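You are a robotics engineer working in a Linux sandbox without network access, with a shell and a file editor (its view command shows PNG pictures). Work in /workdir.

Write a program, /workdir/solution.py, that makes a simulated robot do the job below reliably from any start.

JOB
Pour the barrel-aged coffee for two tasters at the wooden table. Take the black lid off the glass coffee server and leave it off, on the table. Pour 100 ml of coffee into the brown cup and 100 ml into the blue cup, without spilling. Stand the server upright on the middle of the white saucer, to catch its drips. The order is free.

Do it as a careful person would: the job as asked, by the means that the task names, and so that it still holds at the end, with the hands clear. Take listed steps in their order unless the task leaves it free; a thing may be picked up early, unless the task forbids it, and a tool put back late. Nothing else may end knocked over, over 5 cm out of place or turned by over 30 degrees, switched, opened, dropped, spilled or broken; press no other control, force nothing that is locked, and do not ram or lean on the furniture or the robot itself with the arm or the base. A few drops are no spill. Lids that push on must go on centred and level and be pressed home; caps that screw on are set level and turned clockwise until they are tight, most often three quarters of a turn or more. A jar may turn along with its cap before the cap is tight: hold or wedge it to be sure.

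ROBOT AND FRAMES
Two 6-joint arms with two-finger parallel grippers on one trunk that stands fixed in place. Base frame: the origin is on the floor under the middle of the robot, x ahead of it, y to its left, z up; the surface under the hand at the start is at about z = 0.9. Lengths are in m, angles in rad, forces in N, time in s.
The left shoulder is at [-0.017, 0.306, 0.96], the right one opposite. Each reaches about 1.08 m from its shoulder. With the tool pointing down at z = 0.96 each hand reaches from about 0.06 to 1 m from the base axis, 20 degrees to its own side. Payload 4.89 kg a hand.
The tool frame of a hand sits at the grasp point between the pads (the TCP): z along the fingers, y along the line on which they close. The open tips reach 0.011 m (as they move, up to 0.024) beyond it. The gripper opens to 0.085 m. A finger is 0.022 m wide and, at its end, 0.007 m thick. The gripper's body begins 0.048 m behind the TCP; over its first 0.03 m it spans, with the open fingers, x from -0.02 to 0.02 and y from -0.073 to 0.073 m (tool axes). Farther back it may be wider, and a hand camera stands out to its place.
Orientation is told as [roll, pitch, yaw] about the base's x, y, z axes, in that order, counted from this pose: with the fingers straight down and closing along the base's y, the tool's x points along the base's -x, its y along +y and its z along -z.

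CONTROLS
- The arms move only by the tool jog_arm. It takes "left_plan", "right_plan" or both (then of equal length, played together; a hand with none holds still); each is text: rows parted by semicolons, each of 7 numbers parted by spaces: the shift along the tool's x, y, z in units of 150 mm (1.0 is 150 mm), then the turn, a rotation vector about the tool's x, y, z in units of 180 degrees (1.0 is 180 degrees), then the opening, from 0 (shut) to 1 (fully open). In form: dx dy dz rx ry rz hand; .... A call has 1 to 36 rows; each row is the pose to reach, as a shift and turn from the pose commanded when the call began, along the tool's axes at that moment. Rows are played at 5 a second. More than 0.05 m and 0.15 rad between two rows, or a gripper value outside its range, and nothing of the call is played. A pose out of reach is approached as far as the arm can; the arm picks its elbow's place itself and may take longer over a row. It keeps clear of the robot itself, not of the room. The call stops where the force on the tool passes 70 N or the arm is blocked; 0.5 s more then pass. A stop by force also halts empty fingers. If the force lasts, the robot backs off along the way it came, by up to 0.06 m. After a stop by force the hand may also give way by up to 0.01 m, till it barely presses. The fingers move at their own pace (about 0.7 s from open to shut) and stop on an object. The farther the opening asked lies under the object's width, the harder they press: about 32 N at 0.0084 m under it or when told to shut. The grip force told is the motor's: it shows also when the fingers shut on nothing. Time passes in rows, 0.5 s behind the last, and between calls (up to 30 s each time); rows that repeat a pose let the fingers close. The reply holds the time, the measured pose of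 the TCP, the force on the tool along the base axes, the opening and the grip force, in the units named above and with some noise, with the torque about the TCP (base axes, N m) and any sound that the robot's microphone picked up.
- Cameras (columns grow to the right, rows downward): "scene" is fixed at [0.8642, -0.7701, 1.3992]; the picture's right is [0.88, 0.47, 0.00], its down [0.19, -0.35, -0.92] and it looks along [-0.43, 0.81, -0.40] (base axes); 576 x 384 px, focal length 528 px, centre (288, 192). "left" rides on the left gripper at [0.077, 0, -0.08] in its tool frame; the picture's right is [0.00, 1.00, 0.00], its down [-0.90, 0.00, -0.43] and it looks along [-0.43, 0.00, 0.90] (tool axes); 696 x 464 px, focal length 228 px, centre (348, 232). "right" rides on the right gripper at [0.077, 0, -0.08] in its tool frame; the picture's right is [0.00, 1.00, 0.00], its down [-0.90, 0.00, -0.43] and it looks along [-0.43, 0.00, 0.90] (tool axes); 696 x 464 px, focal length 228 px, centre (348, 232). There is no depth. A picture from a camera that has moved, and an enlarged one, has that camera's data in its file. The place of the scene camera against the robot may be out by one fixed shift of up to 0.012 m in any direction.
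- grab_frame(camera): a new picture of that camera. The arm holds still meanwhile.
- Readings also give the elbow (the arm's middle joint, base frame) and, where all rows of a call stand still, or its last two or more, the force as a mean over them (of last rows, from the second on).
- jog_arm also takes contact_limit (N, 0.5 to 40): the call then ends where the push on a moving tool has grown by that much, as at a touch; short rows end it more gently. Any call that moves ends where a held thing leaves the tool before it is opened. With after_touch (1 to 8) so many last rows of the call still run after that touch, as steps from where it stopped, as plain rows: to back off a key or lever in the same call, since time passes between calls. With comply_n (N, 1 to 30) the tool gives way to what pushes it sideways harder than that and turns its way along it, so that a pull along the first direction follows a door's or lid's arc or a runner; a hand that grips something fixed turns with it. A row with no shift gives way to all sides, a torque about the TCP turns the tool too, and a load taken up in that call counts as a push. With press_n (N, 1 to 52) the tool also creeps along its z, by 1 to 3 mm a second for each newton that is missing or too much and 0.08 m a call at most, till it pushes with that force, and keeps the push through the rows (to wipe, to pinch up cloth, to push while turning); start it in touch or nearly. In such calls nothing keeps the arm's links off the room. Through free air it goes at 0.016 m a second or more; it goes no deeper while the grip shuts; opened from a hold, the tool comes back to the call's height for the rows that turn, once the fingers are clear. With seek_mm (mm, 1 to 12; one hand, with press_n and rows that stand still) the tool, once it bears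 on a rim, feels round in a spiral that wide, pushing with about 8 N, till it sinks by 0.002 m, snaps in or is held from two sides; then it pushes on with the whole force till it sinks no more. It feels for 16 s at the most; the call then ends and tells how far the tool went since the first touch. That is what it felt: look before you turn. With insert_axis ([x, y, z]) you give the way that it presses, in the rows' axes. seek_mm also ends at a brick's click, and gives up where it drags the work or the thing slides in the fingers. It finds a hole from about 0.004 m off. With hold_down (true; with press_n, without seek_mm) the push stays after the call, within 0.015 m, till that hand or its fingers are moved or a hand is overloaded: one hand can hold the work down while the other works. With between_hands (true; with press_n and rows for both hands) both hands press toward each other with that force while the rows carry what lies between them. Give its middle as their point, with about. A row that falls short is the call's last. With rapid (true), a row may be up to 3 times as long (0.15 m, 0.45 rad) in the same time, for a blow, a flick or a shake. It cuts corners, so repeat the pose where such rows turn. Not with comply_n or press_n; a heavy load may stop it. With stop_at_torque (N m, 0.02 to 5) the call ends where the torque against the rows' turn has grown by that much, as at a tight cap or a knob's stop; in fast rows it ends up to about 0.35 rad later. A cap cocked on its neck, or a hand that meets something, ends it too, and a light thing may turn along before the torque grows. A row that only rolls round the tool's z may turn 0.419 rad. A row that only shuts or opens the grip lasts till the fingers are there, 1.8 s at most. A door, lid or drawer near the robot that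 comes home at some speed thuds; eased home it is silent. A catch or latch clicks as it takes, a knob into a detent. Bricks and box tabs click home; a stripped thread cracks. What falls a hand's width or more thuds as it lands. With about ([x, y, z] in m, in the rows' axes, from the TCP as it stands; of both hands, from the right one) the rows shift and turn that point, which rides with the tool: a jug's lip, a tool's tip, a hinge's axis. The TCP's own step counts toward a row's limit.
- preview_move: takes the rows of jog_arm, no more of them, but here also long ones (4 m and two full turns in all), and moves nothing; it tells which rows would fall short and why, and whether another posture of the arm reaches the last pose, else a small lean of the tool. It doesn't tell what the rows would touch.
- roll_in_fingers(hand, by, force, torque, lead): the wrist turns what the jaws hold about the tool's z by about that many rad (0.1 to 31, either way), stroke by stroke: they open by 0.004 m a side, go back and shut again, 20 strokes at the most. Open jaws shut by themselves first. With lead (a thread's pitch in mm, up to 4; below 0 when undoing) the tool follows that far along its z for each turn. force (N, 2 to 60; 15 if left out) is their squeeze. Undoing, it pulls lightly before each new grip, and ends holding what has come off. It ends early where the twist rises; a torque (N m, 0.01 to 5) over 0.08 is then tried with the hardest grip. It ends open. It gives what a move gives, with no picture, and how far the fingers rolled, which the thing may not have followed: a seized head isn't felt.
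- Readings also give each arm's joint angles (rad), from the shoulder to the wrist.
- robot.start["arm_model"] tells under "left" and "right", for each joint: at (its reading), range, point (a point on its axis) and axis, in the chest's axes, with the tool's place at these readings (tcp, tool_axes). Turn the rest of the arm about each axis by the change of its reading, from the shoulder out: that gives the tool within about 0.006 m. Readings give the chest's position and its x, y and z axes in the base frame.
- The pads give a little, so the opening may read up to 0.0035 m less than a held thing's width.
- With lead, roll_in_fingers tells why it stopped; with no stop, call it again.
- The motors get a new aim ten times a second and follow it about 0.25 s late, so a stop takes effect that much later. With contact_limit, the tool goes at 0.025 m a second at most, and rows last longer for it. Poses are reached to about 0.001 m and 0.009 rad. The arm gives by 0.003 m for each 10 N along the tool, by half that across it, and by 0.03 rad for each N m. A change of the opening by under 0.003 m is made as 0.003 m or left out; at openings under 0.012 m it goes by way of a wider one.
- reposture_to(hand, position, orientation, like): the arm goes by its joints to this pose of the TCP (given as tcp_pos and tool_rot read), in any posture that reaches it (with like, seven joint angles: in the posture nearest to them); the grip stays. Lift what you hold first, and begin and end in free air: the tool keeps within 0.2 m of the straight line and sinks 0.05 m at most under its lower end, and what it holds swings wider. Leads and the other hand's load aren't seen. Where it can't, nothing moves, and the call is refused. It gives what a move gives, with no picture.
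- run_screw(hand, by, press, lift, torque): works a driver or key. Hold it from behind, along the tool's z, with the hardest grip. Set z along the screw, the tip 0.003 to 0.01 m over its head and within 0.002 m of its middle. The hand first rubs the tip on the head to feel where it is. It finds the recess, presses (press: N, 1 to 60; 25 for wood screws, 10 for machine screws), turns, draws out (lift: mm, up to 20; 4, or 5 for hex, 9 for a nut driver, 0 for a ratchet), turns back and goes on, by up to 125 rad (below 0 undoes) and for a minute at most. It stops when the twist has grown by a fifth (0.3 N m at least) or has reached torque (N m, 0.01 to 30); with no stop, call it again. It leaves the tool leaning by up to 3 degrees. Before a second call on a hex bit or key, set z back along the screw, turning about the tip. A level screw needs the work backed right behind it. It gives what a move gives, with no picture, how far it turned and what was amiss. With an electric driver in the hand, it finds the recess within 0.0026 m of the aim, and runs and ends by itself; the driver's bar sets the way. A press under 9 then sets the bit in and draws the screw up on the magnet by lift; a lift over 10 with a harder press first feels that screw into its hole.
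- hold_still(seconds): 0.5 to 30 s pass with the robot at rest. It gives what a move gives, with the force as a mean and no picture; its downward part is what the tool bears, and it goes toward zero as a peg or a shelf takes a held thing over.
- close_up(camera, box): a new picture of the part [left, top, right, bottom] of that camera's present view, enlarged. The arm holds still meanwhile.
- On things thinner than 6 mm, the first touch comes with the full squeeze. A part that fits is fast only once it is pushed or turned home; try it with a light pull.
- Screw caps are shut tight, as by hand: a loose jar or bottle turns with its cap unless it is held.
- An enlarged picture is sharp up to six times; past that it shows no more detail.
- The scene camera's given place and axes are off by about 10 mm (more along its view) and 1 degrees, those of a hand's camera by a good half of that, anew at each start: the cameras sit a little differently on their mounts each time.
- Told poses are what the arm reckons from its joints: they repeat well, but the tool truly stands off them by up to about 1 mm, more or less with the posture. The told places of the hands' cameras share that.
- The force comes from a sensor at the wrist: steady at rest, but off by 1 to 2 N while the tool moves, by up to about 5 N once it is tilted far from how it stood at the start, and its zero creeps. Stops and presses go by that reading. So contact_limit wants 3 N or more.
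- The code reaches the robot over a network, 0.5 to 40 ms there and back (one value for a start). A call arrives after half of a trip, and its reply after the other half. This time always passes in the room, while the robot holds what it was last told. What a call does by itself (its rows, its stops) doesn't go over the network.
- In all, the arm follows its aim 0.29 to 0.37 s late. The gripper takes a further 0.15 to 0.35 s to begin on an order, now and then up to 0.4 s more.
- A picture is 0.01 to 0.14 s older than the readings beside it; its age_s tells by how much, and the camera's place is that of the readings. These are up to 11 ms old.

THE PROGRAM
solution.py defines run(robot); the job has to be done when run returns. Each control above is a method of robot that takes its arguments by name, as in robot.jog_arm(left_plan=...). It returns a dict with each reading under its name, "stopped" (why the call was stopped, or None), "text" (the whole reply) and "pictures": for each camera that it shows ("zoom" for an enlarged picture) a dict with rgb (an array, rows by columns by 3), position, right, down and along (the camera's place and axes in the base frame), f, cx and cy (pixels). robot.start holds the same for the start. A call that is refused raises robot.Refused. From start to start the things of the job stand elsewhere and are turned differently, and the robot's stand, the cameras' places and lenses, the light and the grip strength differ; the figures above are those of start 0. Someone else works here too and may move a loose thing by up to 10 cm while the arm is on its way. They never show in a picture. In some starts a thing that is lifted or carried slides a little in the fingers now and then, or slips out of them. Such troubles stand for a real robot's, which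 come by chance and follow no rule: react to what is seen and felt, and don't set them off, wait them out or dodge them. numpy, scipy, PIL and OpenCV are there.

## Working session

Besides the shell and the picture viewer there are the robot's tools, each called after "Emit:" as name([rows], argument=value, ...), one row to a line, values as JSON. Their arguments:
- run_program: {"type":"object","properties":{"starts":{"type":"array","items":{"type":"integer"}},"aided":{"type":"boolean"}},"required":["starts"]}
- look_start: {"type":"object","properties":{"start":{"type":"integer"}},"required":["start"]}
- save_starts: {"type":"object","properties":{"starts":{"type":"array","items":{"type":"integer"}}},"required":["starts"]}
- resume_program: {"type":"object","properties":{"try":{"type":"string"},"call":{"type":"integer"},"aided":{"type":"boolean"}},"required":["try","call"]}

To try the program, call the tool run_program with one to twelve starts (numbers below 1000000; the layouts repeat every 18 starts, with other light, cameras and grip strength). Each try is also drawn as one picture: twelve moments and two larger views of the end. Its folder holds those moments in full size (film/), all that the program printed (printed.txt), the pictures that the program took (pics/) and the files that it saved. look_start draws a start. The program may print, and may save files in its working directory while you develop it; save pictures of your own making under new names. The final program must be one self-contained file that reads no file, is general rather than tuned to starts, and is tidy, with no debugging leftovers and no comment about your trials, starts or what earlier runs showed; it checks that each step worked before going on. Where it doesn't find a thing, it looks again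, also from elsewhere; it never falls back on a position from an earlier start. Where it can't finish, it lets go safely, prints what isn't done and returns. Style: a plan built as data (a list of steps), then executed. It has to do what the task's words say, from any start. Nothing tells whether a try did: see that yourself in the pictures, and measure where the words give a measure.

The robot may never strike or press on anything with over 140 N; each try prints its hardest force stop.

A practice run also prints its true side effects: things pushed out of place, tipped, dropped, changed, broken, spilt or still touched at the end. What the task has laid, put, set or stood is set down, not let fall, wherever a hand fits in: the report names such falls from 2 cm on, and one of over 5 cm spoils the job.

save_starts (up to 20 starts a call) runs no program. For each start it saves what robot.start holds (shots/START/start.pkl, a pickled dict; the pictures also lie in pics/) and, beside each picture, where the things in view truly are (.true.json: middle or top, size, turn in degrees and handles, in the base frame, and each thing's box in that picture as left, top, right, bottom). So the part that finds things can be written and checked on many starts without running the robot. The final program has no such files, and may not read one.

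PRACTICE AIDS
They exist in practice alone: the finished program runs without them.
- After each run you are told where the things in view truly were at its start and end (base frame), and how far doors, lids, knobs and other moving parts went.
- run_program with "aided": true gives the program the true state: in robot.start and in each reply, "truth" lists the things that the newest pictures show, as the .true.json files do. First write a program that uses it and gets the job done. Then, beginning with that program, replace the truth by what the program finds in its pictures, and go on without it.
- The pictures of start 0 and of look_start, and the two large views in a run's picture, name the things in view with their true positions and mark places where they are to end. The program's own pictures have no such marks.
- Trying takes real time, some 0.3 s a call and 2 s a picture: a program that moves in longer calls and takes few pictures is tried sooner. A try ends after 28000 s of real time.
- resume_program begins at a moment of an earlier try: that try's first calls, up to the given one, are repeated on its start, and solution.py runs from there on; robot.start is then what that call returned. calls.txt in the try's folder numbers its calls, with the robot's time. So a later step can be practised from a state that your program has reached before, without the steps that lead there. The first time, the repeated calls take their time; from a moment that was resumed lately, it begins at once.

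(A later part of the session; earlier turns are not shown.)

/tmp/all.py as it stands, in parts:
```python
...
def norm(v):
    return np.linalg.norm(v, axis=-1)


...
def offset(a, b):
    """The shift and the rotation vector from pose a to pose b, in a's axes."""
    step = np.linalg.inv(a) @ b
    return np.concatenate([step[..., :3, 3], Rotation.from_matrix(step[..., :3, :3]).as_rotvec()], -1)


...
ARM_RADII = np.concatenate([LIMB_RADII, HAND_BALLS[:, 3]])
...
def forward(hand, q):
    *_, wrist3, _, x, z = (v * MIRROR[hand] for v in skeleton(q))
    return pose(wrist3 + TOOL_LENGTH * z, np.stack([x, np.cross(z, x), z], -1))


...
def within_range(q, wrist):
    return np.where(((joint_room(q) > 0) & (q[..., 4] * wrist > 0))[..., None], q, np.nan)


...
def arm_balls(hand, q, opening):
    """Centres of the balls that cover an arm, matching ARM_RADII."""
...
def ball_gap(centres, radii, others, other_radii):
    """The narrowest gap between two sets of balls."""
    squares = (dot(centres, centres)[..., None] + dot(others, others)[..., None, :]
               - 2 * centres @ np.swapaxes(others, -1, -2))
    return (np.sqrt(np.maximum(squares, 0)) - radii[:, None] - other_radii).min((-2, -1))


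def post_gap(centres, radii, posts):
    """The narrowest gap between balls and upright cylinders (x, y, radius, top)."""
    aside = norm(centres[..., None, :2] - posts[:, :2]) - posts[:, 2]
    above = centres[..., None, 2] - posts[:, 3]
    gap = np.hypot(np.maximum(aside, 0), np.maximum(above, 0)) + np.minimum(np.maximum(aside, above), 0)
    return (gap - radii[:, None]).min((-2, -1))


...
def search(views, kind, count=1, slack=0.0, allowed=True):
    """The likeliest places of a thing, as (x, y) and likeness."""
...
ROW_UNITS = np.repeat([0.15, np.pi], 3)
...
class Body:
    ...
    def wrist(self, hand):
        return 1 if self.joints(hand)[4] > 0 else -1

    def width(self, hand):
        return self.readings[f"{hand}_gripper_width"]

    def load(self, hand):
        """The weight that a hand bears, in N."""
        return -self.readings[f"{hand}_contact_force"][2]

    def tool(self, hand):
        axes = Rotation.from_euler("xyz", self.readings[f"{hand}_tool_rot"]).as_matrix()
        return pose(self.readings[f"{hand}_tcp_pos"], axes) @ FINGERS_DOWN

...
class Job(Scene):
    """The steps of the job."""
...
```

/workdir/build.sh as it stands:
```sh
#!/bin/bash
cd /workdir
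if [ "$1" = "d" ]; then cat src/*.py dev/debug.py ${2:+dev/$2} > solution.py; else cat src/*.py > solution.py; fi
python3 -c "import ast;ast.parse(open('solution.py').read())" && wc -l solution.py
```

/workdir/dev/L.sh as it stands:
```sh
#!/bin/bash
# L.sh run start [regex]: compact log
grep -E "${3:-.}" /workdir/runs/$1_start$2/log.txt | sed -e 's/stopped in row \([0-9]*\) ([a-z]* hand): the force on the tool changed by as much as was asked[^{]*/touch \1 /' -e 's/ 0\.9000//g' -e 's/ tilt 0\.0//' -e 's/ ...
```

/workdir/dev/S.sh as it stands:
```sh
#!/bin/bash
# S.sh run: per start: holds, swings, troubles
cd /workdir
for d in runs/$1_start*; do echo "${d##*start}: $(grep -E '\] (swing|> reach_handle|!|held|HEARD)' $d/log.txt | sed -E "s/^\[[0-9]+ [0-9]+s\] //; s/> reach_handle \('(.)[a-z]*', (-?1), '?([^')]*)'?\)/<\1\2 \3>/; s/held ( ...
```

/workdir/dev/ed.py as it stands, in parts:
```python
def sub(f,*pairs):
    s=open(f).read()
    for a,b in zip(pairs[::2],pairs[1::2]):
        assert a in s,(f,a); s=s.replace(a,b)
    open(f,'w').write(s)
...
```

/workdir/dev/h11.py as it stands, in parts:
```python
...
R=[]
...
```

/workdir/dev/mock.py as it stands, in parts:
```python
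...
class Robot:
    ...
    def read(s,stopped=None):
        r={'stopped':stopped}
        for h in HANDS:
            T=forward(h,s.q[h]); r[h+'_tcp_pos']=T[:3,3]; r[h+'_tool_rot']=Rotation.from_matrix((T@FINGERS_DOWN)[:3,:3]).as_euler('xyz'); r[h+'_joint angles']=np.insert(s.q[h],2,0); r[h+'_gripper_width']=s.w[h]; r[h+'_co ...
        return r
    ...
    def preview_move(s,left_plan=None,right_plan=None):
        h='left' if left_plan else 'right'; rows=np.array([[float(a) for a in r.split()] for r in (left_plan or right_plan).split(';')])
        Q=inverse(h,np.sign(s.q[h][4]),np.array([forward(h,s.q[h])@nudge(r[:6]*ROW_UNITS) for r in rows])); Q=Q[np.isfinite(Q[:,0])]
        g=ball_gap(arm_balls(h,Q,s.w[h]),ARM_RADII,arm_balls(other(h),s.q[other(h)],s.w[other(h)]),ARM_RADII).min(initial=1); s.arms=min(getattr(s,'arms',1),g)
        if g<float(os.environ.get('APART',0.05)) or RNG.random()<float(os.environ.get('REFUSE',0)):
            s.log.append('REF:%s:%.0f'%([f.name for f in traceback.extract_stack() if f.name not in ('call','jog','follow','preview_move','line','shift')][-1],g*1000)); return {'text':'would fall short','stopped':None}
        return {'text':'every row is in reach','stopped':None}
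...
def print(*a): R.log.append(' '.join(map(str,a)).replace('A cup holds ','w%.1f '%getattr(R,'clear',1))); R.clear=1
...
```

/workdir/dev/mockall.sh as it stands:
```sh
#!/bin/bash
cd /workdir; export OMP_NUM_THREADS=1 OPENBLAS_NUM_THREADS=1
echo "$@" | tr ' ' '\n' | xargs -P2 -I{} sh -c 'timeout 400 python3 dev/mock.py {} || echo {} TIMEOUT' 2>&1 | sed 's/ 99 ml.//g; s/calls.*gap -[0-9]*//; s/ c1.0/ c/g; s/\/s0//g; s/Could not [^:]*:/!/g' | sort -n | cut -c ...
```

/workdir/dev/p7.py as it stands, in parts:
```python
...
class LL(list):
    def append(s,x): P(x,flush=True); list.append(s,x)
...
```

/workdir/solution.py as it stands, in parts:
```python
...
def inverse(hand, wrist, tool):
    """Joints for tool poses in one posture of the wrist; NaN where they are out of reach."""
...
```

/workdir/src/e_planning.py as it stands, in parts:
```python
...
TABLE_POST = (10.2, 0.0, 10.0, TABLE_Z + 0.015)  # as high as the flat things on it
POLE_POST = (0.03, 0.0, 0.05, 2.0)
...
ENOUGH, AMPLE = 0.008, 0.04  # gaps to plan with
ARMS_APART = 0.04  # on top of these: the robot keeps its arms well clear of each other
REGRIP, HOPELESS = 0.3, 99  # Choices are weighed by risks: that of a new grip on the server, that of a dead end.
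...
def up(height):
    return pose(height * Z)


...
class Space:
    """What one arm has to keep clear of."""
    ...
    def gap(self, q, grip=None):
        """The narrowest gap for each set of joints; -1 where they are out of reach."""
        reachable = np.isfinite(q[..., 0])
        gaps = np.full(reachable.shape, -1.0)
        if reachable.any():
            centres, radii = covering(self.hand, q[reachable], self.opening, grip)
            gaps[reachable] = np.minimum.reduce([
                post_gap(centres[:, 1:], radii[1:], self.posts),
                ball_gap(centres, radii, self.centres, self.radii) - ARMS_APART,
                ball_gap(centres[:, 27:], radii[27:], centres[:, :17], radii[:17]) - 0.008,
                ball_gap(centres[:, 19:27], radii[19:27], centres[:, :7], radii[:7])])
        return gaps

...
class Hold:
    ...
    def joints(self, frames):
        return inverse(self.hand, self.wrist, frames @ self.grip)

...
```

Emit:
run_program(starts=[147,183,197,180,184,188,189,186,187,195,196,181], aided=true)

```text
start 147: the program ran to its end; ended at 578 s after 329 calls; force stops 0; side effects: none; picture: runs/066_start147/film.png
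truly, at the start (base frame, m): coffee server middle [0.634, 0.107, 0.96], turned -161.0 degrees; coffee cup middle [0.288, 0.05, 0.929], turned 121.0 degrees; coffee cup middle [0.345, 0.322, 0.929], turned 101.0 degrees; saucer middle [0.942, 0.055, 0.91], turned 58.0 degrees; coffee bag middle [0.508, 0.381, 0.992], turned 71.0 degrees; server lid middle [0.624, 0.103, 1.017], turned -161.0 degrees; teaspoon middle [0.83, 0.23, 0.907], turned 174.0 degrees; kitchen scale middle [0.84, -0.23, 0.909], turned 90.0 degrees
truly, at the end (base frame, m): coffee server middle [0.934, 0.058, 0.97], turned -48.0 degrees; coffee cup middle [0.388, 0.048, 0.929], turned 120.0 degrees; coffee cup middle [0.345, 0.322, 0.929], turned 101.0 degrees; saucer middle [0.942, 0.053, 0.91], turned 61.0 degrees; coffee bag middle [0.508, 0.381, 0.992], turned 71.0 degrees; server lid middle [0.496, 0.202, 0.911], turned -161.0 degrees
truly, parts that move: kitchen scale tare button slides from 0 (shut) to 2 (open) mm: -0 at the start, -0 to -0 on the way, -0 at the end
Could not pour 100 ml into one cup: the cup has been moved.
A cup holds 101 ml.
A cup holds 101 ml.
Done.

start 183: the program ran to its end; ended at 446 s after 264 calls; force stops 0; side effects: none; picture: runs/066_start183/film.png
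truly, at the start (base frame, m): coffee server middle [0.634, 0.107, 0.96], turned -161.0 degrees; coffee cup middle [0.288, 0.05, 0.929], turned 121.0 degrees; coffee cup middle [0.345, 0.322, 0.929], turned 101.0 degrees; saucer middle [0.942, 0.055, 0.91], turned 58.0 degrees; coffee bag middle [0.508, 0.381, 0.992], turned 71.0 degrees; server lid middle [0.624, 0.103, 1.017], turned -161.0 degrees
truly, at the end (base frame, m): coffee server middle [0.943, 0.044, 0.971], turned 102.0 degrees; coffee cup middle [0.288, 0.05, 0.929], turned 122.0 degrees; coffee cup middle [0.345, 0.322, 0.929], turned 101.0 degrees; saucer middle [0.942, 0.055, 0.91], turned 58.0 degrees; coffee bag middle [0.508, 0.381, 0.992], turned 71.0 degrees
truly, parts that move: kitchen scale tare button slides from 0 (shut) to 2 (open) mm: -0 at the start, -0 to -0 on the way, -0 at the end
A cup holds 101 ml.
A cup holds 98 ml.
Done.

start 197: the program ran to its end; ended at 791 s after 431 calls; force stops 0; side effects: none; picture: runs/066_start197/film.png
truly, at the start (base frame, m): coffee server middle [0.442, -0.155, 0.96], turned -13.0 degrees; coffee cup middle [0.279, 0.354, 0.929], turned -116.0 degrees; coffee cup middle [0.567, 0.155, 0.929], turned -154.0 degrees; saucer middle [0.965, 0.057, 0.91], turned -44.0 degrees; server lid middle [0.453, -0.158, 1.017], turned -13.0 degrees; coffee bag middle [0.508, 0.367, 0.992], turned 71.0 degrees
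truly, at the end (base frame, m): coffee server middle [0.958, 0.066, 0.971], turned -47.0 degrees; coffee cup middle [0.279, 0.354, 0.929], turned -116.0 degrees; coffee cup middle [0.567, 0.155, 0.929], turned -154.0 degrees; saucer middle [0.966, 0.056, 0.91], turned -43.0 degrees; coffee bag middle [0.508, 0.367, 0.992], turned 71.0 degrees
truly, parts that move: kitchen scale tare button slides from 0 (shut) to 2 (open) mm: -0 at the start, -0 to -0 on the way, -0 at the end
A cup holds 101 ml.
Could not pour 100 ml into the other cup: the right arm would fall short.
Could not pour 100 ml into the other cup: the right arm would fall short.
Could not pour 100 ml into the other cup: the right arm would fall short.
A cup holds 99 ml.
Done.

start 180: the program ran to its end; ended at 519 s after 313 calls; force stops 0; side effects: none; picture: runs/066_start180/film.png
truly, at the start (base frame, m): coffee server middle [0.525, -0.284, 0.96], turned 171.0 degrees; coffee cup middle [0.335, -0.238, 0.929], turned 143.0 degrees; coffee cup middle [0.36, 0.107, 0.929], turned -69.0 degrees; saucer middle [0.718, 0.096, 0.91], turned -116.0 degrees; server lid middle [0.514, -0.282, 1.017], turned 171.0 degrees; coffee bag middle [0.508, 0.242, 0.992], turned 71.0 degrees
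truly, at the end (base frame, m): coffee server middle [0.71, 0.099, 0.97], turned -28.0 degrees; coffee cup middle [0.335, -0.238, 0.929], turned 143.0 degrees; coffee cup middle [0.36, 0.107, 0.929], turned -69.0 degrees; saucer middle [0.719, 0.095, 0.91], turned -116.0 degrees; coffee bag middle [0.508, 0.242, 0.992], turned 71.0 degrees
truly, parts that move: kitchen scale tare button slides from 0 (shut) to 2 (open) mm: -0 at the start, -0 to -0 on the way, -0 at the end
A cup holds 99 ml.
A cup holds 98 ml.
Done.

start 184: the program ran to its end; ended at 441 s after 264 calls; force stops 0; side effects: none; picture: runs/066_start184/film.png
truly, at the start (base frame, m): coffee server middle [0.53, -0.143, 0.96], turned 85.0 degrees; coffee cup middle [0.397, -0.08, 0.929], turned -88.0 degrees; coffee cup middle [0.431, 0.251, 0.929], turned -178.0 degrees; saucer middle [0.829, 0.116, 0.91], turned -83.0 degrees; server lid middle [0.531, -0.132, 1.017], turned 85.0 degrees; coffee bag middle [0.592, 0.381, 0.992], turned 71.0 degrees
truly, at the end (base frame, m): coffee server middle [0.834, 0.107, 0.971], turned 111.0 degrees; coffee cup middle [0.397, -0.08, 0.929], turned -87.0 degrees; coffee cup middle [0.431, 0.251, 0.929], turned -178.0 degrees; saucer middle [0.829, 0.116, 0.91], turned -83.0 degrees; coffee bag middle [0.592, 0.381, 0.992], turned 71.0 degrees
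truly, parts that move: kitchen scale tare button slides from 0 (shut) to 2 (open) mm: -0 at the start, -0 to -0 on the way, -0 at the end
solution.py:1653: RuntimeWarning: invalid value encountered in arccos
  def _desc(f): return '%.4f %.4f %.4f az %.1f tilt %.1f' % (*f[:3, 3], np.degrees(azimuth_of(f)), np.degrees(np.arccos(min(1, f[2, 2]))))
A cup holds 98 ml.
A cup holds 99 ml.
Done.

start 188: the program ran to its end; ended at 382 s after 227 calls; force stops 0; side effects: none; picture: runs/066_start188/film.png
truly, at the start (base frame, m): coffee server middle [0.6, -0.295, 0.96], turned 65.0 degrees; coffee cup middle [0.294, 0.101, 0.929], turned 159.0 degrees; coffee cup middle [0.542, 0.154, 0.929], turned -172.0 degrees; saucer middle [0.984, -0.04, 0.91], turned 75.0 degrees; server lid middle [0.605, -0.285, 1.017], turned 65.0 degrees; coffee bag middle [0.508, 0.289, 0.992], turned 71.0 degrees
truly, at the end (base frame, m): coffee server middle [0.987, -0.047, 0.97], turned 100.0 degrees; coffee cup middle [0.294, 0.101, 0.929], turned 160.0 degrees; coffee cup middle [0.542, 0.154, 0.929], turned -172.0 degrees; saucer middle [0.984, -0.038, 0.91], turned 74.0 degrees; coffee bag middle [0.508, 0.289, 0.992], turned 71.0 degrees
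truly, parts that move: kitchen scale tare button slides from 0 (shut) to 2 (open) mm: -0 at the start, -0 to -0 on the way, -0 at the end
A cup holds 103 ml.
A cup holds 100 ml.
Done.

start 189: the program ran to its end; ended at 424 s after 256 calls; force stops 0; side effects: none; picture: runs/066_start189/film.png
truly, at the start (base frame, m): coffee server middle [0.531, -0.04, 0.96], turned -137.0 degrees; coffee cup middle [0.295, -0.042, 0.929], turned -40.0 degrees; coffee cup middle [0.571, 0.166, 0.929], turned -99.0 degrees; saucer middle [0.8, -0.018, 0.91], turned 95.0 degrees; coffee bag middle [0.422, 0.331, 0.992], turned 71.0 degrees; server lid middle [0.523, -0.048, 1.017], turned -137.0 degrees
truly, at the end (base frame, m): coffee server middle [0.792, -0.01, 0.971], turned -50.0 degrees; coffee cup middle [0.295, -0.042, 0.929], turned -40.0 degrees; coffee cup middle [0.571, 0.166, 0.929], turned -99.0 degrees; saucer middle [0.8, -0.018, 0.91], turned 95.0 degrees; coffee bag middle [0.422, 0.331, 0.992], turned 71.0 degrees
truly, parts that move: kitchen scale tare button slides from 0 (shut) to 2 (open) mm: -0 at the start, -0 to -0 on the way, -0 at the end
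A cup holds 100 ml.
A cup holds 99 ml.
Done.

start 186: the program ran to its end; ended at 552 s after 309 calls; force stops 0; side effects: none; picture: runs/066_start186/film.png
truly, at the start (base frame, m): coffee server middle [0.509, -0.3, 0.96], turned -11.0 degrees; coffee cup middle [0.352, -0.095, 0.929], turned 145.0 degrees; coffee cup middle [0.727, 0.043, 0.929], turned -87.0 degrees; saucer middle [0.971, -0.024, 0.91], turned -124.0 degrees; server lid middle [0.52, -0.302, 1.017], turned -11.0 degrees; coffee bag middle [0.508, 0.218, 0.992], turned 71.0 degrees
truly, at the end (base frame, m): coffee server middle [0.964, -0.011, 0.971], turned -49.0 degrees; coffee cup middle [0.352, -0.095, 0.929], turned 146.0 degrees; coffee cup middle [0.727, 0.043, 0.929], turned -87.0 degrees; saucer middle [0.971, -0.023, 0.91], turned -122.0 degrees; coffee bag middle [0.508, 0.218, 0.992], turned 71.0 degrees
truly, parts that move: kitchen scale tare button slides from 0 (shut) to 2 (open) mm: -0 at the start, -0 to -0 on the way, -0 at the end
Could not pour 100 ml into one cup: the right arm would fall short.
A cup holds 101 ml.
A cup holds 103 ml.
Done.

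start 187: the program ran to its end; ended at 440 s after 259 calls; force stops 0; side effects: none; picture: runs/066_start187/film.png
truly, at the start (base frame, m): coffee server middle [0.797, 0.154, 0.96], turned -128.0 degrees; coffee cup middle [1.036, -0.084, 0.929], turned 116.0 degrees; coffee cup middle [0.791, -0.211, 0.929], turned 40.0 degrees; saucer middle [0.385, -0.077, 0.91], turned -128.0 degrees; kitchen scale middle [0.56, 0.13, 0.909], turned -90.0 degrees; teaspoon middle [0.57, -0.33, 0.907], turned -6.0 degrees; kitchen scale tare button middle [0.474, 0.075, 0.919], slid to -0.0 (shut 0.0, open 0.002); server lid middle [0.79, 0.145, 1.017], turned -128.0 degrees
truly, at the end (base frame, m): coffee server middle [0.388, -0.084, 0.97], turned 100.0 degrees; coffee cup middle [1.036, -0.084, 0.929], turned 116.0 degrees; coffee cup middle [0.791, -0.211, 0.929], turned 40.0 degrees; saucer middle [0.385, -0.076, 0.91], turned -130.0 degrees
truly, parts that move: kitchen scale tare button slides from 0 (shut) to 2 (open) mm: -0 at the start, -0 to -0 on the way, -0 at the end
A cup holds 99 ml.
A cup holds 99 ml.
Done.

start 195: the program ran to its end; ended at 390 s after 230 calls; force stops 0; side effects: none; picture: runs/066_start195/film.png
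truly, at the start (base frame, m): coffee server middle [0.427, -0.206, 0.96], turned 19.0 degrees; coffee cup middle [0.447, -0.023, 0.929], turned 47.0 degrees; coffee cup middle [0.37, 0.139, 0.929], turned -177.0 degrees; saucer middle [0.773, 0.0, 0.91], turned 33.0 degrees; server lid middle [0.437, -0.203, 1.017], turned 19.0 degrees; coffee bag middle [0.508, 0.196, 0.992], turned 71.0 degrees
truly, at the end (base frame, m): coffee server middle [0.772, -0.009, 0.97], turned 81.0 degrees; coffee cup middle [0.447, -0.023, 0.929], turned 47.0 degrees; coffee cup middle [0.37, 0.139, 0.929], turned -177.0 degrees; saucer middle [0.773, 0.0, 0.91], turned 33.0 degrees; server lid middle [0.555, -0.313, 0.911], turned 16.0 degrees
truly, parts that move: kitchen scale tare button slides from 0 (shut) to 2 (open) mm: -0 at the start, -0 to -0 on the way, -0 at the end
A cup holds 101 ml.
A cup holds 99 ml.
Done.

start 196: the program ran to its end; ended at 365 s after 219 calls; force stops 0; side effects: none; picture: runs/066_start196/film.png
truly, at the start (base frame, m): coffee server middle [0.457, -0.208, 0.96], turned -77.0 degrees; coffee cup middle [0.4, 0.188, 0.929], turned -161.0 degrees; coffee cup middle [0.657, 0.043, 0.929], turned 112.0 degrees; saucer middle [0.963, 0.058, 0.91], turned 47.0 degrees; server lid middle [0.459, -0.219, 1.017], turned -77.0 degrees; coffee bag middle [0.559, 0.331, 0.992], turned 71.0 degrees
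truly, at the end (base frame, m): coffee server middle [0.971, 0.052, 0.971], turned 144.0 degrees; coffee cup middle [0.4, 0.188, 0.929], turned -161.0 degrees; coffee cup middle [0.657, 0.043, 0.929], turned 112.0 degrees; saucer middle [0.962, 0.058, 0.91], turned 46.0 degrees; coffee bag middle [0.559, 0.331, 0.992], turned 71.0 degrees
truly, parts that move: kitchen scale tare button slides from 0 (shut) to 2 (open) mm: -0 at the start, -0 to -0 on the way, -0 at the end
A cup holds 103 ml.
A cup holds 100 ml.
Done.

start 181: the program ran to its end; ended at 374 s after 224 calls; force stops 0; side effects: none; picture: runs/066_start181/film.png
truly, at the start (base frame, m): coffee server middle [0.764, 0.206, 0.96], turned 105.0 degrees; coffee cup middle [0.981, 0.032, 0.929], turned 128.0 degrees; coffee cup middle [0.695, -0.121, 0.929], turned -81.0 degrees; saucer middle [0.366, -0.048, 0.91], turned 9.0 degrees; kitchen scale tare button middle [0.474, 0.175, 0.919], slid to -0.0 (shut 0.0, open 0.002); kitchen scale middle [0.56, 0.23, 0.909], turned -90.0 degrees; server lid middle [0.761, 0.217, 1.017], turned 105.0 degrees; teaspoon middle [0.57, -0.23, 0.907], turned -6.0 degrees
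truly, at the end (base frame, m): coffee server middle [0.369, -0.059, 0.971], turned 102.0 degrees; coffee cup middle [0.981, 0.032, 0.929], turned 128.0 degrees; coffee cup middle [0.695, -0.121, 0.929], turned -81.0 degrees; saucer middle [0.366, -0.048, 0.91], turned 9.0 degrees; kitchen scale tare button middle [0.474, 0.175, 0.919], slid to -0.0 (shut 0.0, open 0.002); kitchen scale middle [0.56, 0.23, 0.909], turned -90.0 degrees
truly, parts that move: kitchen scale tare button slides from 0 (shut) to 2 (open) mm: -0 at the start, -0 to -0 on the way, -0 at the end
A cup holds 99 ml.
A cup holds 100 ml.
Done.
```

```bash
cd /workdir && grep PREVIEW runs/066*/log.txt | sed 's/no clear posture.*turned *//; s/runs.066_start//; s/.log.txt//' | cut -c1-260; W=170 dev/L.sh 066 197 '> (carry|watch|reach|lower)|PREVIEW|\] ml|swing' | awk '/ ml /{if(++n>1&&p){l=$0;next}} {if(l)print l; l=""; print; p=/ ml /}' | sed -n 12,50p; W=170 dev/L.sh 066 147 '> (carry|watch|reach|lower)|fit cup|search' | head -14
```

```text
186:[108 203s] PREVIEW right hand would fall short: row 6, 7, 8 (row 6: the arm would meet the robot's body; short by 0.009 m and 0.0 rad; by [0 [('right', array([ 0.813, -0.581,  2.395,  0.077, -2.194,  0.278]))]
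197:[174 302s] PREVIEW right hand would fall short: row 6, 7, 8 (row 6: the arm would meet the robot's body; short by 0.007 m and 0.0 rad; by [0 [('right', array([ 1.122, -0.569,  2.388,  0.093, -2.1  ,  0.262]))]
197:[222 405s] PREVIEW right hand would fall short: row 6, 7, 8 (row 6: the arm would meet the robot's body; short by 0.007 m and 0.0 rad; by [0 [('right', array([ 1.148, -0.562,  2.382,  0.093, -2.133,  0.267]))]
197:[270 508s] PREVIEW right hand would fall short: row 5, 6, 7, 8 (row 5: the arm would meet the robot's body; short by 0.011 m and 0.0 rad; by [('right', array([ 1.204, -0.527,  2.48 ,  0.377, -2.225,  0.178]))]
[167 290s] > reach_handle ('right', -1, '-1/p8/s6')
[174 302s] PREVIEW right hand would fall short: row 6, 7, 8 (row 6: the arm would meet the robot's body; short by 0.007 m and 0.0 rad; no clear posture reaches the last p
[215 365s] > reach_handle ('right', -1, '-1/p8/s0')
[222 405s] PREVIEW right hand would fall short: row 6, 7, 8 (row 6: the arm would meet the robot's body; short by 0.007 m and 0.0 rad; no clear posture reaches the last p
[263 467s] > reach_handle ('right', -1, '-1/p0/s6')
[270 508s] PREVIEW right hand would fall short: row 5, 6, 7, 8 (row 5: the arm would meet the robot's body; short by 0.011 m and 0.0 rad; no clear posture reaches the las
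[293 544s] > reach_handle ('right', -1, '-1/p16/s6')
[316 609s] swing 5.9 lean [ 2.5 -1.1] total [-2.5 2.6 2.4 0. 0. 5.2]
[318 612s] > carry 0.4924 0.1843 0.9910 az 150.0
[320 618s] > watch cup 0.5547 0.1483 az 0.0
[324 624s] swing 5.2 lean [-2.5 -0.3] total [-0.4 1.3 -1.3 -0. 0. 4.6]
[325 624s] ml 0.0 tilt 0.13 [4] w 0.0108 off [array([ 0., 3., -3.])]
[356 676s] ml 99.2 tilt 79.06 [79] w 0.0108 off [array([-0., 4., 1.])]
[359 682s] swing 8.0 lean [-3.7 -0.5] total [-0.1 5.4 -0.4 0. 0. 7. ]
[359 682s] > carry 0.3800 0.1900 0.9900 az 160.0
[366 692s] swing 8.0 lean [-5.9 0.6] total [ 2. 6.9 -1.1 0. -0. 5.3]
[366 692s] > lower 0.3800 0.1900 az 160.0 0.0
[382 715s] > reach_handle ('right', -1, '-1/p8/s6')
[404 748s] swing 3.1 lean [0. 1.8] total [-0.4 1.3 -1.1 0. -0. 2.5]
[406 750s] > carry 0.9652 0.0574 0.9750 az 130.0
[408 759s] > watch saucer 0.9652 0.0574 az 0.0
[412 764s] swing 4.5 lean [-1. 0.1] total [-1.5 5. 1.4 0. -0. 4.4]
[412 764s] > lower 0.9648 0.0569 0.9100 az 130.0 0.0
[58 92s] search lid [([0.496, 0.202], 0.81)]
[58 92s] > reach_handle ('right', 1, '+1/p23/s6')
[86 161s] > carry 0.3400 -0.1300 0.9900 az 80.0
[89 167s] > lower 0.3400 -0.1300 az 80.0 0.0
[105 188s] > reach_handle ('left', 1, '+1/p16/s6')
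[129 225s] > carry 0.3080 0.1306 0.9910 az 70.0
[131 231s] > watch cup 0.2834 0.0629 az 0.0
[137 243s] fit cup 1 0.2903 0.0790 az 0.0 share 0.15 moved [ 6.857 16.146 0. ] [0. 0. 0.] T(0.3815 0.0593 az -60 tilt 0) T(0.3425 0.3348 az -79 tilt 0)
[137 243s] search cup [([0.384, 0.062], 0.6)]
[137 243s] fit cup 1 0.3820 0.0604 az 0.0 share 1.00 moved [-1.963 -1.617 0. ] [0. 0. 0.] T(0.3815 0.0593 az -60 tilt 0) T(0.3425 0.3348 az -79 tilt 0)
[139 243s] > carry 0.3457 0.4079 1.0360 az 90.0
[145 287s] > watch cup 0.3457 0.3359 az 0.0
[148 294s] fit cup 1 0.3439 0.3380 az 0.0 share 0.99 moved [-1.769 2.114 0. ] [0. 0. 0.] T(0.3815 0.0593 az -60 tilt 0) T(0.3425 0.3348 az -79 tilt 0)
[207 377s] > carry 0.7000 0.1500 0.9900 az 140.0
```

```bash
cd /workdir && cat > dev/y53.py <<'EOF'
def run(robot):
    import re, json
    j = Job(robot); b = j.body; rng = np.random.default_rng(1); out = []
    hand = 'right'; q0 = b.joints(hand); w = b.wrist(hand); n = 0; print(q0)
    co = arm_balls('left', b.joints('left'), 0.085); sp = Space(hand, np.array([TABLE_POST, POLE_POST]), co, ARM_RADII)
    for _ in range(200000):
        q1 = q0 + rng.normal(size=6) * np.array([0.45, 0.35, 0.25, 0.5, 0.5, 0.6])
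        Q = within_range(np.linspace(q0, q1, 37)[1:], w)
        if np.isnan(Q).any(): continue
        C = arm_balls(hand, Q[-1], b.width(hand))[17:]
        if not ((C[:, 0] < 0.16) & (C[:, 2] < 1.03)).any() or sp.gap(Q[::5]).min() < 0.005: continue
        steps = offset(b.tool(hand), forward(hand, Q))
        if np.abs(np.diff(steps[:, 3:], axis=0)).max() > 1: continue
        rows = np.column_stack([steps / ROW_UNITS, np.full(len(steps), b.width(hand) / 0.0853).clip(0, 1)])
        try: t = robot.preview_move(**{hand + '_plan': ';'.join(' '.join(f'{v:.5f}' for v in row) for row in rows)})['text']
        except robot.Refused as e: continue
        m = re.search(r'\(row (\d+): ([^;]*);', t)
        out.append(dict(hand=hand, w=b.width(hand), Q=Q.tolist(), row=int(m.group(1)) if m else None, why=m.group(2) if m else t[:80])); n += 1
        if n >= 300: break
    json.dump(out, open('probe.json', 'w'))
EOF
./build.sh d y53.py
```

```text
1737 solution.py
```

Emit:
resume_program(try="066_start186", call=107)

```text
start 186: the program ran to its end; ended at 217 s after 300 calls; force stops 0; side effects: none; picture: runs/067_start186/film.png
truly, at the start (base frame, m): coffee server middle [0.509, -0.3, 0.96], turned -11.0 degrees; coffee cup middle [0.352, -0.095, 0.929], turned 145.0 degrees; coffee cup middle [0.727, 0.043, 0.929], turned -87.0 degrees; saucer middle [0.971, -0.024, 0.91], turned -124.0 degrees; server lid middle [0.52, -0.302, 1.017], turned -11.0 degrees; coffee bag middle [0.508, 0.218, 0.992], turned 71.0 degrees
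truly, at the end (base frame, m): coffee server middle [0.377, -0.24, 0.96], turned -80.0 degrees; coffee cup middle [0.352, -0.095, 0.929], turned 145.0 degrees; coffee cup middle [0.727, 0.043, 0.929], turned -87.0 degrees; saucer middle [0.971, -0.024, 0.91], turned -124.0 degrees; server lid middle [0.558, -0.145, 0.911], turned -11.0 degrees; coffee bag middle [0.508, 0.218, 0.992], turned 71.0 degrees
truly, parts that move: kitchen scale tare button slides from 0 (shut) to 2 (open) mm: -0 at the start, -0 to -0 on the way, -0 at the end
[ 0.813 -0.581  2.395  0.077 -2.194  0.278]
```

```bash
cd /workdir && export OMP_NUM_THREADS=1 OPENBLAS_NUM_THREADS=1 && cat > dev/z12.py <<'EOF'
import sys,json,collections
args=sys.argv[1:]; sys.argv=sys.argv[:1]
exec(open('dev/mock.py').read())
P=builtins.print
D=json.load(open(args[0])); P(collections.Counter(d['why'] for d in D))
hit=[];free=[]
for d in D:
    Q=np.array(d['Q']); C=arm_balls(d['hand'],Q,d['w']); k=d['row']-1 if d['row'] else len(Q)
    free+=list(C[max(k-8,0):k])
    if 'body' in d['why']: hit.append(C[k])
hit=np.array(hit); free=np.array(free); P(hit.shape,free.shape)
def beam(C,p):  # a box along y: x up to p0, top p1, rounded by p2
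    a=C[:,17:,0]-p[0]; b=C[:,17:,2]-p[1]
    return (np.hypot(np.maximum(a,0),np.maximum(b,0))+np.minimum(np.maximum(a,b),0)-ARM_RADII[17:]-p[2]).min(1)
best=[]
for p in itertools.product(np.arange(-0.02,0.2,0.01),np.arange(0.85,1.06,0.005),(0,0.03,0.06)):
    best.append(((beam(hit,p)>0).mean()+(beam(free,p)<0).mean(),p))
for e,p in sorted(best)[:4]: P('%.2f'%e,np.array(p).round(3).tolist(),np.percentile(beam(hit,p)*1000,[0,10,50,90,100]),np.percentile(beam(free,p)*1000,[0,1,5,20]))
p=sorted(best)[0][1]
low=np.array([c[17:][np.argmin(c[17:,2]-ARM_RADII[17:]+5*np.maximum(c[17:,0]-0.15,0))] for c in hit]); idx=[17+np.argmin(c[17:,2]-ARM_RADII[17:]+5*np.maximum(c[17:,0]-0.15,0)) for c in hit]
for k in np.argsort(low[:,1])[::max(1,len(low)//22)]: P(idx[k],low[k].round(3).tolist(),'%.0f'%(beam(hit[k:k+1],p)[0]*1000))
EOF
python3 dev/z12.py runs/067_start186/probe.json
```

```text
Counter({'every row is in reach': 244, "the arm would meet the robot's body": 56})
(56, 40, 3) (2400, 40, 3)
0.62 [0.03, 1.01, 0.0] [-93.35 -53.73 -13.9   32.8   76.62] [-148.17  -94.07  -60.45  -24.38]
0.62 [0.01, 0.985, 0.03] [-98.35 -58.73 -16.34  33.32  78.46] [-153.61  -99.44  -67.97  -28.02]
0.63 [0.03, 1.015, 0.0] [-98.35 -58.73 -18.73  29.47  72.4 ] [-153.17  -99.07  -63.29  -27.01]
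0.63 [0.0, 0.955, 0.06] [-104.41  -70.28  -17.48   31.38   79.2 ] [-163.46 -107.98  -74.5   -31.21]
34 [0.152, -0.415, 1.017] 77
32 [0.137, -0.356, 0.977] 49
37 [0.135, -0.335, 0.985] 36
31 [0.145, -0.31, 0.972] 21
38 [0.131, -0.305, 0.889] -41
31 [0.139, -0.29, 0.993] 14
27 [0.117, -0.276, 1.032] -2
27 [0.138, -0.27, 1.022] -12
27 [0.146, -0.259, 1.006] -3
32 [0.041, -0.248, 0.999] -27
25 [0.047, -0.248, 1.033] -18
39 [0.117, -0.248, 0.924] -10
25 [0.066, -0.239, 1.023] -7
39 [0.068, -0.236, 0.951] -35
27 [0.134, -0.23, 0.997] -31
32 [0.025, -0.225, 0.999] -30
31 [0.13, -0.213, 0.987] -30
31 [0.155, -0.202, 0.996] 10
32 [0.113, -0.197, 0.971] -20
39 [0.054, -0.194, 0.865] -33
31 [0.148, -0.187, 0.996] -15
38 [0.09, -0.171, 0.976] -43
32 [0.105, -0.169, 0.955] -27
32 [0.143, -0.16, 0.954] -3
36 [0.034, -0.157, 0.966] -49
32 [0.068, -0.134, 0.945] -54
32 [0.101, -0.117, 0.971] -17
37 [0.091, -0.101, 0.918] -62
```

```bash
cd /workdir && export OMP_NUM_THREADS=1 OPENBLAS_NUM_THREADS=1 && cat > dev/z13.py <<'EOF'
import sys,json,collections
args=sys.argv[1:]; sys.argv=sys.argv[:1]
exec(open('dev/mock.py').read())
from scipy.optimize import minimize
P=builtins.print
D=json.load(open(args[0])); hit=[];free=[]
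for d in D:
    Q=np.array(d['Q']); k=d['row']-1 if d['row'] else len(Q); free+=list(Q[max(k-8,0):k])
    if 'body' in d['why']: hit.append(Q[k])
hit=np.array(hit); free=np.array(free); H,F=(arm_balls('right',q,0.085) for q in (hit,free))
pc=lambda a:np.percentile(a*1000,[0,5,25,50,75,95,100]).round()
for name,f in dict(own=lambda C:ball_gap(C[:,27:],ARM_RADII[27:],C[:,:17],ARM_RADII[:17]),own0=lambda C:ball_gap(C[:,19:],ARM_RADII[19:],C[:,:1],ARM_RADII[:1]),wr=lambda C:ball_gap(C[:,19:27],ARM_RADII[19:27],C[:,:7],ARM_RADII[:7]),pole=lambda C:post_gap(C,ARM_RADII,np.array([POLE_POST]))).items(): P(name,pc(f(H)),pc(f(F)))
def ball(C,p): return (norm(C[:,17:]-p[:3])-ARM_RADII[17:]-p[3]).min(1)
def loss(p): return np.abs(ball(H,p)+0.003).clip(max=0.04).mean()+3*np.maximum(-ball(F,p),0).mean()
rng=np.random.default_rng(0); R=sorted((r.fun,tuple(r.x)) for r in (minimize(loss,[rng.uniform(-0.1,0.15),rng.uniform(-0.45,-0.1),rng.uniform(0.85,1.05),0.08],method='Nelder-Mead',options=dict(maxfev=300)) for _ in range(12)))
for e,p in R[:3]: p=np.array(p); P('%.4f'%e,p.round(3).tolist(),pc(ball(H,p)),pc(ball(F,p)))
EOF
python3 dev/z13.py runs/067_start186/probe.json
```

```text
own [ 18.  22.  49.  76.  95. 111. 115.] [ 21.  49.  73.  94. 115. 148. 187.]
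own0 [18. 21. 25. 27. 32. 51. 61.] [ 21.  32.  46.  68.  98. 152. 206.]
wr [ 7. 11. 22. 26. 28. 45. 59.] [  9.  23.  37.  54.  82. 125. 186.]
pole [-17.  13.  56. 104. 146. 164. 177.] [-14.  17.  52.  90. 126. 158. 180.]
0.0137 [0.051, -0.406, 1.066, 0.07] [-50. -23.  -8.  -1.   7.  25.  31.] [-69.  -4.  17.  37.  63. 116. 159.]
0.0138 [0.044, -0.394, 1.072, 0.061] [-44. -21.  -7.  -1.  11.  24.  29.] [-66.  -2.  16.  34.  62. 114. 157.]
0.0148 [0.045, -0.44, 1.049, 0.102] [-46. -27.  -9.   0.   8.  25.  33.] [-65.  -6.  16.  37.  62. 118. 165.]
```

```bash
cd /workdir && export OMP_NUM_THREADS=1 OPENBLAS_NUM_THREADS=1 && python3 - <<'EOF'
exec(open('dev/ed.py').read())
sub('src/e_planning.py',"""                ball_gap(centres[:, 19:27], radii[19:27], centres[:, :7], radii[:7])])""","""                ball_gap(centres[:, 19:27], radii[19:27], centres[:, :7], radii[:7]),
                ball_gap(centres[:, 19:], radii[19:], centres[:, :1], radii[:1]) - 0.028])""")
EOF
./build.sh && python3 - <<'EOF'
exec(open('/workdir/solution.py').read())
for q in ([0.813,-0.581,2.395,0.077,-2.194,0.278],[1.122,-0.569,2.388,0.093,-2.1,0.262],[1.148,-0.562,2.382,0.093,-2.133,0.267],[1.204,-0.527,2.48,0.377,-2.225,0.178]):
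    Q=inverse('right',-1,up(-np.array([[0],[0.03],[0.06],[0.08],[0.1]]))@forward('right',np.array(q))); C=arm_balls('right',Q,0.085)
    print((ball_gap(C[:,19:],ARM_RADII[19:],C[:,:1],ARM_RADII[:1])*1000).round())
EOF
dev/mockall.sh 0 3 4 6 8 9 10 17
```

```text
1624 solution.py
[101.  78.  57.  45.  34.]
[104.  81.  61.  49.  38.]
[107.  84.  63.  51.  41.]
[83. 64. 50. 43. 39.]
0 84s  arms 88 L-1/-1/p16/s6 (0.86,-0.05,80) R-1/-1/p16/s6 c w1.0 c w1.0 s0.6 (0.72,0.10,130) Done.
3 65s  arms 80 R+1/+1/p23/s6 (0.62,0.23,0) R-1/+1/p8/s6 HIGH25 c w1.0 c w1.0 s0.5 (0.94,0.06,-70) Done.
4 104s  arms 79 R+1/-1/p16/s6 c w1.0 c w1.0 (0.58,-0.25,-120) L-1/+1/p16/s6 s0.5 (0.83,0.12,-90) Done.
6 93s  arms 122 L-1/+1/p16/s6 (0.78,-0.13,-100) R-1/+1/p16/s6 c w1.0 c w1.0 s0.5 (0.97,-0.02,-80) Done.
8 78s  arms 130 R-1/+1/p8/s6 c w1.0 c w1.0 s0.5 (0.98,-0.04,-80) Done.
9 107s  arms 101 R+1/+1/p16/s6 (0.42,-0.25,100) R-1/-1/p16/s6 c w1.0 c w1.0 s0.6 (0.80,-0.02,130) Done.
10 110s  arms 100 R+1/-1/p23/s6 c w1.0 c w1.0 s0.6 (0.94,0.07,160) Done.
17 96s  arms 88 L-1/+1/p23/s12 (0.78,-0.05,-100) R-1/+1/p8/s6 c w1.0 HIGH25 c w1.0 s0.5 (0.96,0.06,-70) Done.
```

```bash
cd /workdir && export OMP_NUM_THREADS=1 OPENBLAS_NUM_THREADS=1 && cat > dev/z14.py <<'EOF'
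exec(open('dev/z13.py').read().split("pc=lambda")[0])
real=np.array([inverse('right',-1,up(-h)@forward('right',np.array(q))) for q,h in (([0.813,-0.581,2.395,0.077,-2.194,0.278],0.07),([1.122,-0.569,2.388,0.093,-2.1,0.262],0.07),([1.204,-0.527,2.48,0.377,-2.225,0.178],0.06))])
def show(C):
    g=norm(C[19:]-C[0])-ARM_RADII[19:]-ARM_RADII[0]; i=19+np.argmin(g); return g.min()*1000,i,C[24].round(3).tolist(),C[25].round(3).tolist(),C[0].round(2).tolist()
for C in arm_balls('right',real,0.085): P('real %.0f'%show(C)[0],*show(C)[1:])
for C in H:
    if show(C)[0]>34: P('hit %.0f'%show(C)[0],*show(C)[1:])
m=(F[:,24,0]<0.12)&(F[:,24,2]<1.09); P(m.sum())
for C in F[m][np.argsort(F[m][:,24,2])][:60:5]: P('free %.0f'%show(C)[0],*show(C)[1:])
EOF
python3 dev/z14.py runs/067_start186/probe.json
```

```text
real 51 25 [0.052, -0.233, 1.052] [0.04, -0.235, 1.054] [-0.04, -0.33, 0.96]
real 54 25 [-0.002, -0.24, 1.053] [-0.013, -0.247, 1.055] [-0.06, -0.36, 0.96]
real 50 25 [-0.011, -0.232, 1.021] [-0.023, -0.239, 1.021] [-0.07, -0.37, 0.96]
hit 41 26 [-0.054, -0.327, 1.094] [-0.064, -0.33, 1.102] [-0.07, -0.38, 0.96]
hit 38 31 [-0.02, -0.298, 1.107] [-0.03, -0.299, 1.116] [-0.05, -0.34, 0.96]
hit 39 31 [0.033, -0.28, 1.156] [0.025, -0.277, 1.166] [-0.01, -0.3, 0.96]
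hit 57 26 [-0.034, -0.322, 1.123] [-0.046, -0.321, 1.129] [-0.05, -0.34, 0.96]
hit 39 26 [-0.065, -0.361, 1.101] [-0.075, -0.367, 1.107] [-0.08, -0.39, 0.96]
hit 44 31 [0.04, -0.278, 1.144] [0.031, -0.274, 1.153] [-0.01, -0.3, 0.96]
hit 36 31 [-0.061, -0.349, 1.135] [-0.069, -0.353, 1.144] [-0.07, -0.39, 0.96]
hit 44 31 [-0.034, -0.308, 1.117] [-0.043, -0.31, 1.126] [-0.06, -0.36, 0.96]
hit 46 26 [-0.039, -0.281, 1.073] [-0.048, -0.282, 1.083] [-0.07, -0.38, 0.96]
hit 59 27 [0.055, -0.278, 1.133] [0.047, -0.272, 1.141] [0.01, -0.29, 0.96]
hit 47 26 [0.089, -0.261, 1.083] [0.081, -0.253, 1.09] [0.0, -0.29, 0.96]
hit 61 26 [0.073, -0.284, 1.126] [0.065, -0.276, 1.131] [0.05, -0.28, 0.96]
hit 50 27 [0.002, -0.291, 1.117] [-0.008, -0.29, 1.124] [-0.03, -0.32, 0.96]
hit 49 31 [0.033, -0.283, 1.15] [0.025, -0.279, 1.159] [-0.0, -0.3, 0.96]
1051
free 35 25 [-0.013, -0.237, 0.985] [-0.025, -0.244, 0.985] [-0.07, -0.37, 0.96]
free 37 25 [-0.047, -0.256, 0.998] [-0.058, -0.263, 0.996] [-0.08, -0.4, 0.96]
free 71 25 [0.119, -0.206, 1.004] [0.106, -0.205, 1.002] [-0.02, -0.31, 0.96]
free 31 25 [-0.013, -0.243, 1.006] [-0.021, -0.253, 1.007] [-0.07, -0.37, 0.96]
free 34 25 [-0.03, -0.251, 1.008] [-0.04, -0.259, 1.01] [-0.07, -0.38, 0.96]
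free 42 25 [-0.035, -0.248, 1.01] [-0.047, -0.254, 1.008] [-0.07, -0.39, 0.96]
free 64 25 [0.069, -0.208, 1.013] [0.056, -0.207, 1.014] [-0.04, -0.33, 0.96]
free 42 25 [-0.069, -0.28, 1.014] [-0.079, -0.285, 1.021] [-0.08, -0.42, 0.96]
free 44 25 [-0.03, -0.244, 1.016] [-0.041, -0.25, 1.014] [-0.07, -0.38, 0.96]
free 39 25 [-0.038, -0.255, 1.017] [-0.046, -0.264, 1.022] [-0.07, -0.39, 0.96]
free 46 25 [-0.027, -0.243, 1.019] [-0.038, -0.249, 1.018] [-0.07, -0.38, 0.96]
free 41 25 [-0.02, -0.244, 1.02] [-0.03, -0.251, 1.022] [-0.07, -0.37, 0.96]
```

```bash
cd /workdir && python3 - <<'EOF'
exec(open('dev/ed.py').read())
sub('src/e_planning.py',"centres[:, :1], radii[:1]) - 0.028])","centres[:, :1], radii[:1]) - ALOOF])",
"self.radii) - ARMS_APART,","self.radii) - ALOOF,",
"ARMS_APART = 0.04  # on top of these: the robot keeps its arms well clear of each other","ALOOF = 0.04  # on top of these: the robot keeps an arm well clear of the other and of its own shoulder")
EOF
./build.sh; dev/mockall.sh 0 2 6 9 12 13 14 17
```

```text
1624 solution.py
0 67s  arms 88 L-1/-1/p16/s6 (0.86,-0.05,80) R-1/-1/p16/s6 c w1.0 c w1.0 s0.6 (0.72,0.10,130) Done.
2 82s  arms 97 R-1/+1/p16/s6 c w1.0 c w1.0 (0.70,-0.21,-100) L-1/+1/p8/s6 s0.5 (1.03,0.16,-110) Done.
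6 81s  arms 122 L-1/+1/p16/s6 (0.78,-0.13,-100) R-1/+1/p16/s6 c w1.0 c w1.0 s0.5 (0.97,-0.02,-80) Done.
9 81s  arms 101 R+1/+1/p16/s6 (0.50,-0.29,80) R-1/-1/p16/s6 c w1.0 c w1.0 s0.6 (0.80,-0.02,130) Done.
12 69s  arms 127 R-1/+1/p16/s6 c w1.0 c w1.0 s0.6 (0.86,-0.05,-60) Done.
13 85s  arms 99 L+1/-1/p23/s12 (0.46,-0.05,-40) R-1/+1/p16/s6 c w1.0 c w1.0 (0.38,0.19,0) L+1/+1/p30/s12 s0.7 (1.06,0.11,-170) Done.
14 58s  arms 84 L-1/+1/p23/s6 (0.66,-0.13,-100) R-1/+1/p16/s6 c w1.0 c w1.0 s0.7 (0.28,-0.07,-70) Done.
17 67s  arms 88 L-1/+1/p23/s12 (0.78,-0.05,-100) R-1/+1/p8/s6 c w1.0 HIGH25 c w1.0 s0.5 (0.96,0.06,-70) Done.
```

```bash
cd /workdir && W=330 dev/S.sh 066 | sed 's/HEARD pop //; s/[rl]0\.[0-9]* //g'; ./build.sh && python3 dev/lint.py; cp solution.py dev/final_068.py; md5sum solution.py
```

```text
147: <r1 +1/p23/s6> T1 s6.5; T1 s7.8; <l1 +1/p16/s6> T0 s6.6; T1 s5.9; T1 s5.7; T1 s6.0; T0 s6.8; T1 s5.1; <r-1 -1/p8/s6> T0 s4.5; T0 s4.9; T0 s5.0; T0 s4.3; 
180: <l-1 -1/p16/s6> T1 s4.5; T1 s6.2; <r-1 -1/p16/s6> T1 s3.1; T1 s3.7; T1 s5.5; T1 s5.0; <l1 +1/p16/s6> T1 s2.9; T0 s4.0; T0 s5.0; T0 s3.8; 
181: <r-1 +1/p8/s6> T1 s5.0; T0 s5.6; T0 s5.7; T1 s6.6; T1 s6.5; T1 s6.0; 
183: <r1 +1/p23/s6> T0 s6.2; T0 s5.5; <r-1 +1/p8/s6> T0 s5.9; T1 s7.6; T1 s6.7; T1 s7.6; T1 s7.8; T3 s12.2; 
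184: <r1 -1/p16/s6> T1 s5.2; T0 s5.1; T0 s4.8; T1 s5.6; T0 s5.0; T0 s5.5; <r-1 +1/p16/s6> T0 s5.9; T0 s5.4; 
186: <r1 +1/p16/s6> T0 s6.0; ! carry: no clear way for the server ! carry: no clear way for the server T0 s7.5; <r-1 -1/p8/s6> ! reach_handle: the right arm would fall short ! pick_up_server: the right arm would fall short <r-1 -1/p16/s6> T1 s5.3; T1 s5.1; T1 s5.1; T1 s3.4; T1 s3.0;
187: <l1 -1/p23/s12> T1 s1.6; T2 s3.9; <r-1 +1/p8/s6> T1 s4.4; T4 s4.5; T4 s4.1; T7 s5.4; T6 s4.9; T6 s5.5; 
188: <r-1 +1/p8/s6> T0 s5.4; T1 s6.5; T1 s8.2; T1 s3.8; T0 s4.2; T2 s7.0; 
189: <r1 +1/p16/s6> T1 s6.1; T1 s5.6; <r-1 -1/p16/s6> T0 s5.2; T3 s1.6; T3 s1.7; T3 s2.3; T4 s3.8; T4 s4.3; 
195: <l-1 +1/p16/s6> T0 s6.7; T0 s5.8; T0 s6.2; T0 s4.9; T0 s4.8; T2 s6.3; 
196: <r1 +1/p23/s6> T1 s3.3; T1 s5.8; T1 s5.1; T1 s5.9; T1 s7.1; T1 s7.3; 
197: <l1 +1/p23/s12> T4 s5.2; T7 s9.1; T9 s10.8; T9 s11.2; <r-1 -1/p8/s6> ! reach_handle: the right arm would fall short ! pick_up_server: the right arm would fall short <r-1 -1/p8/s0> ! reach_handle: the right arm would fall short ! pick_up_server: the right arm would fall short <r-1 -1/p0/s6> ! rea
1624 solution.py
unused def run
5068b4bacfb27038325595e3bc5e8bdb  solution.py
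```

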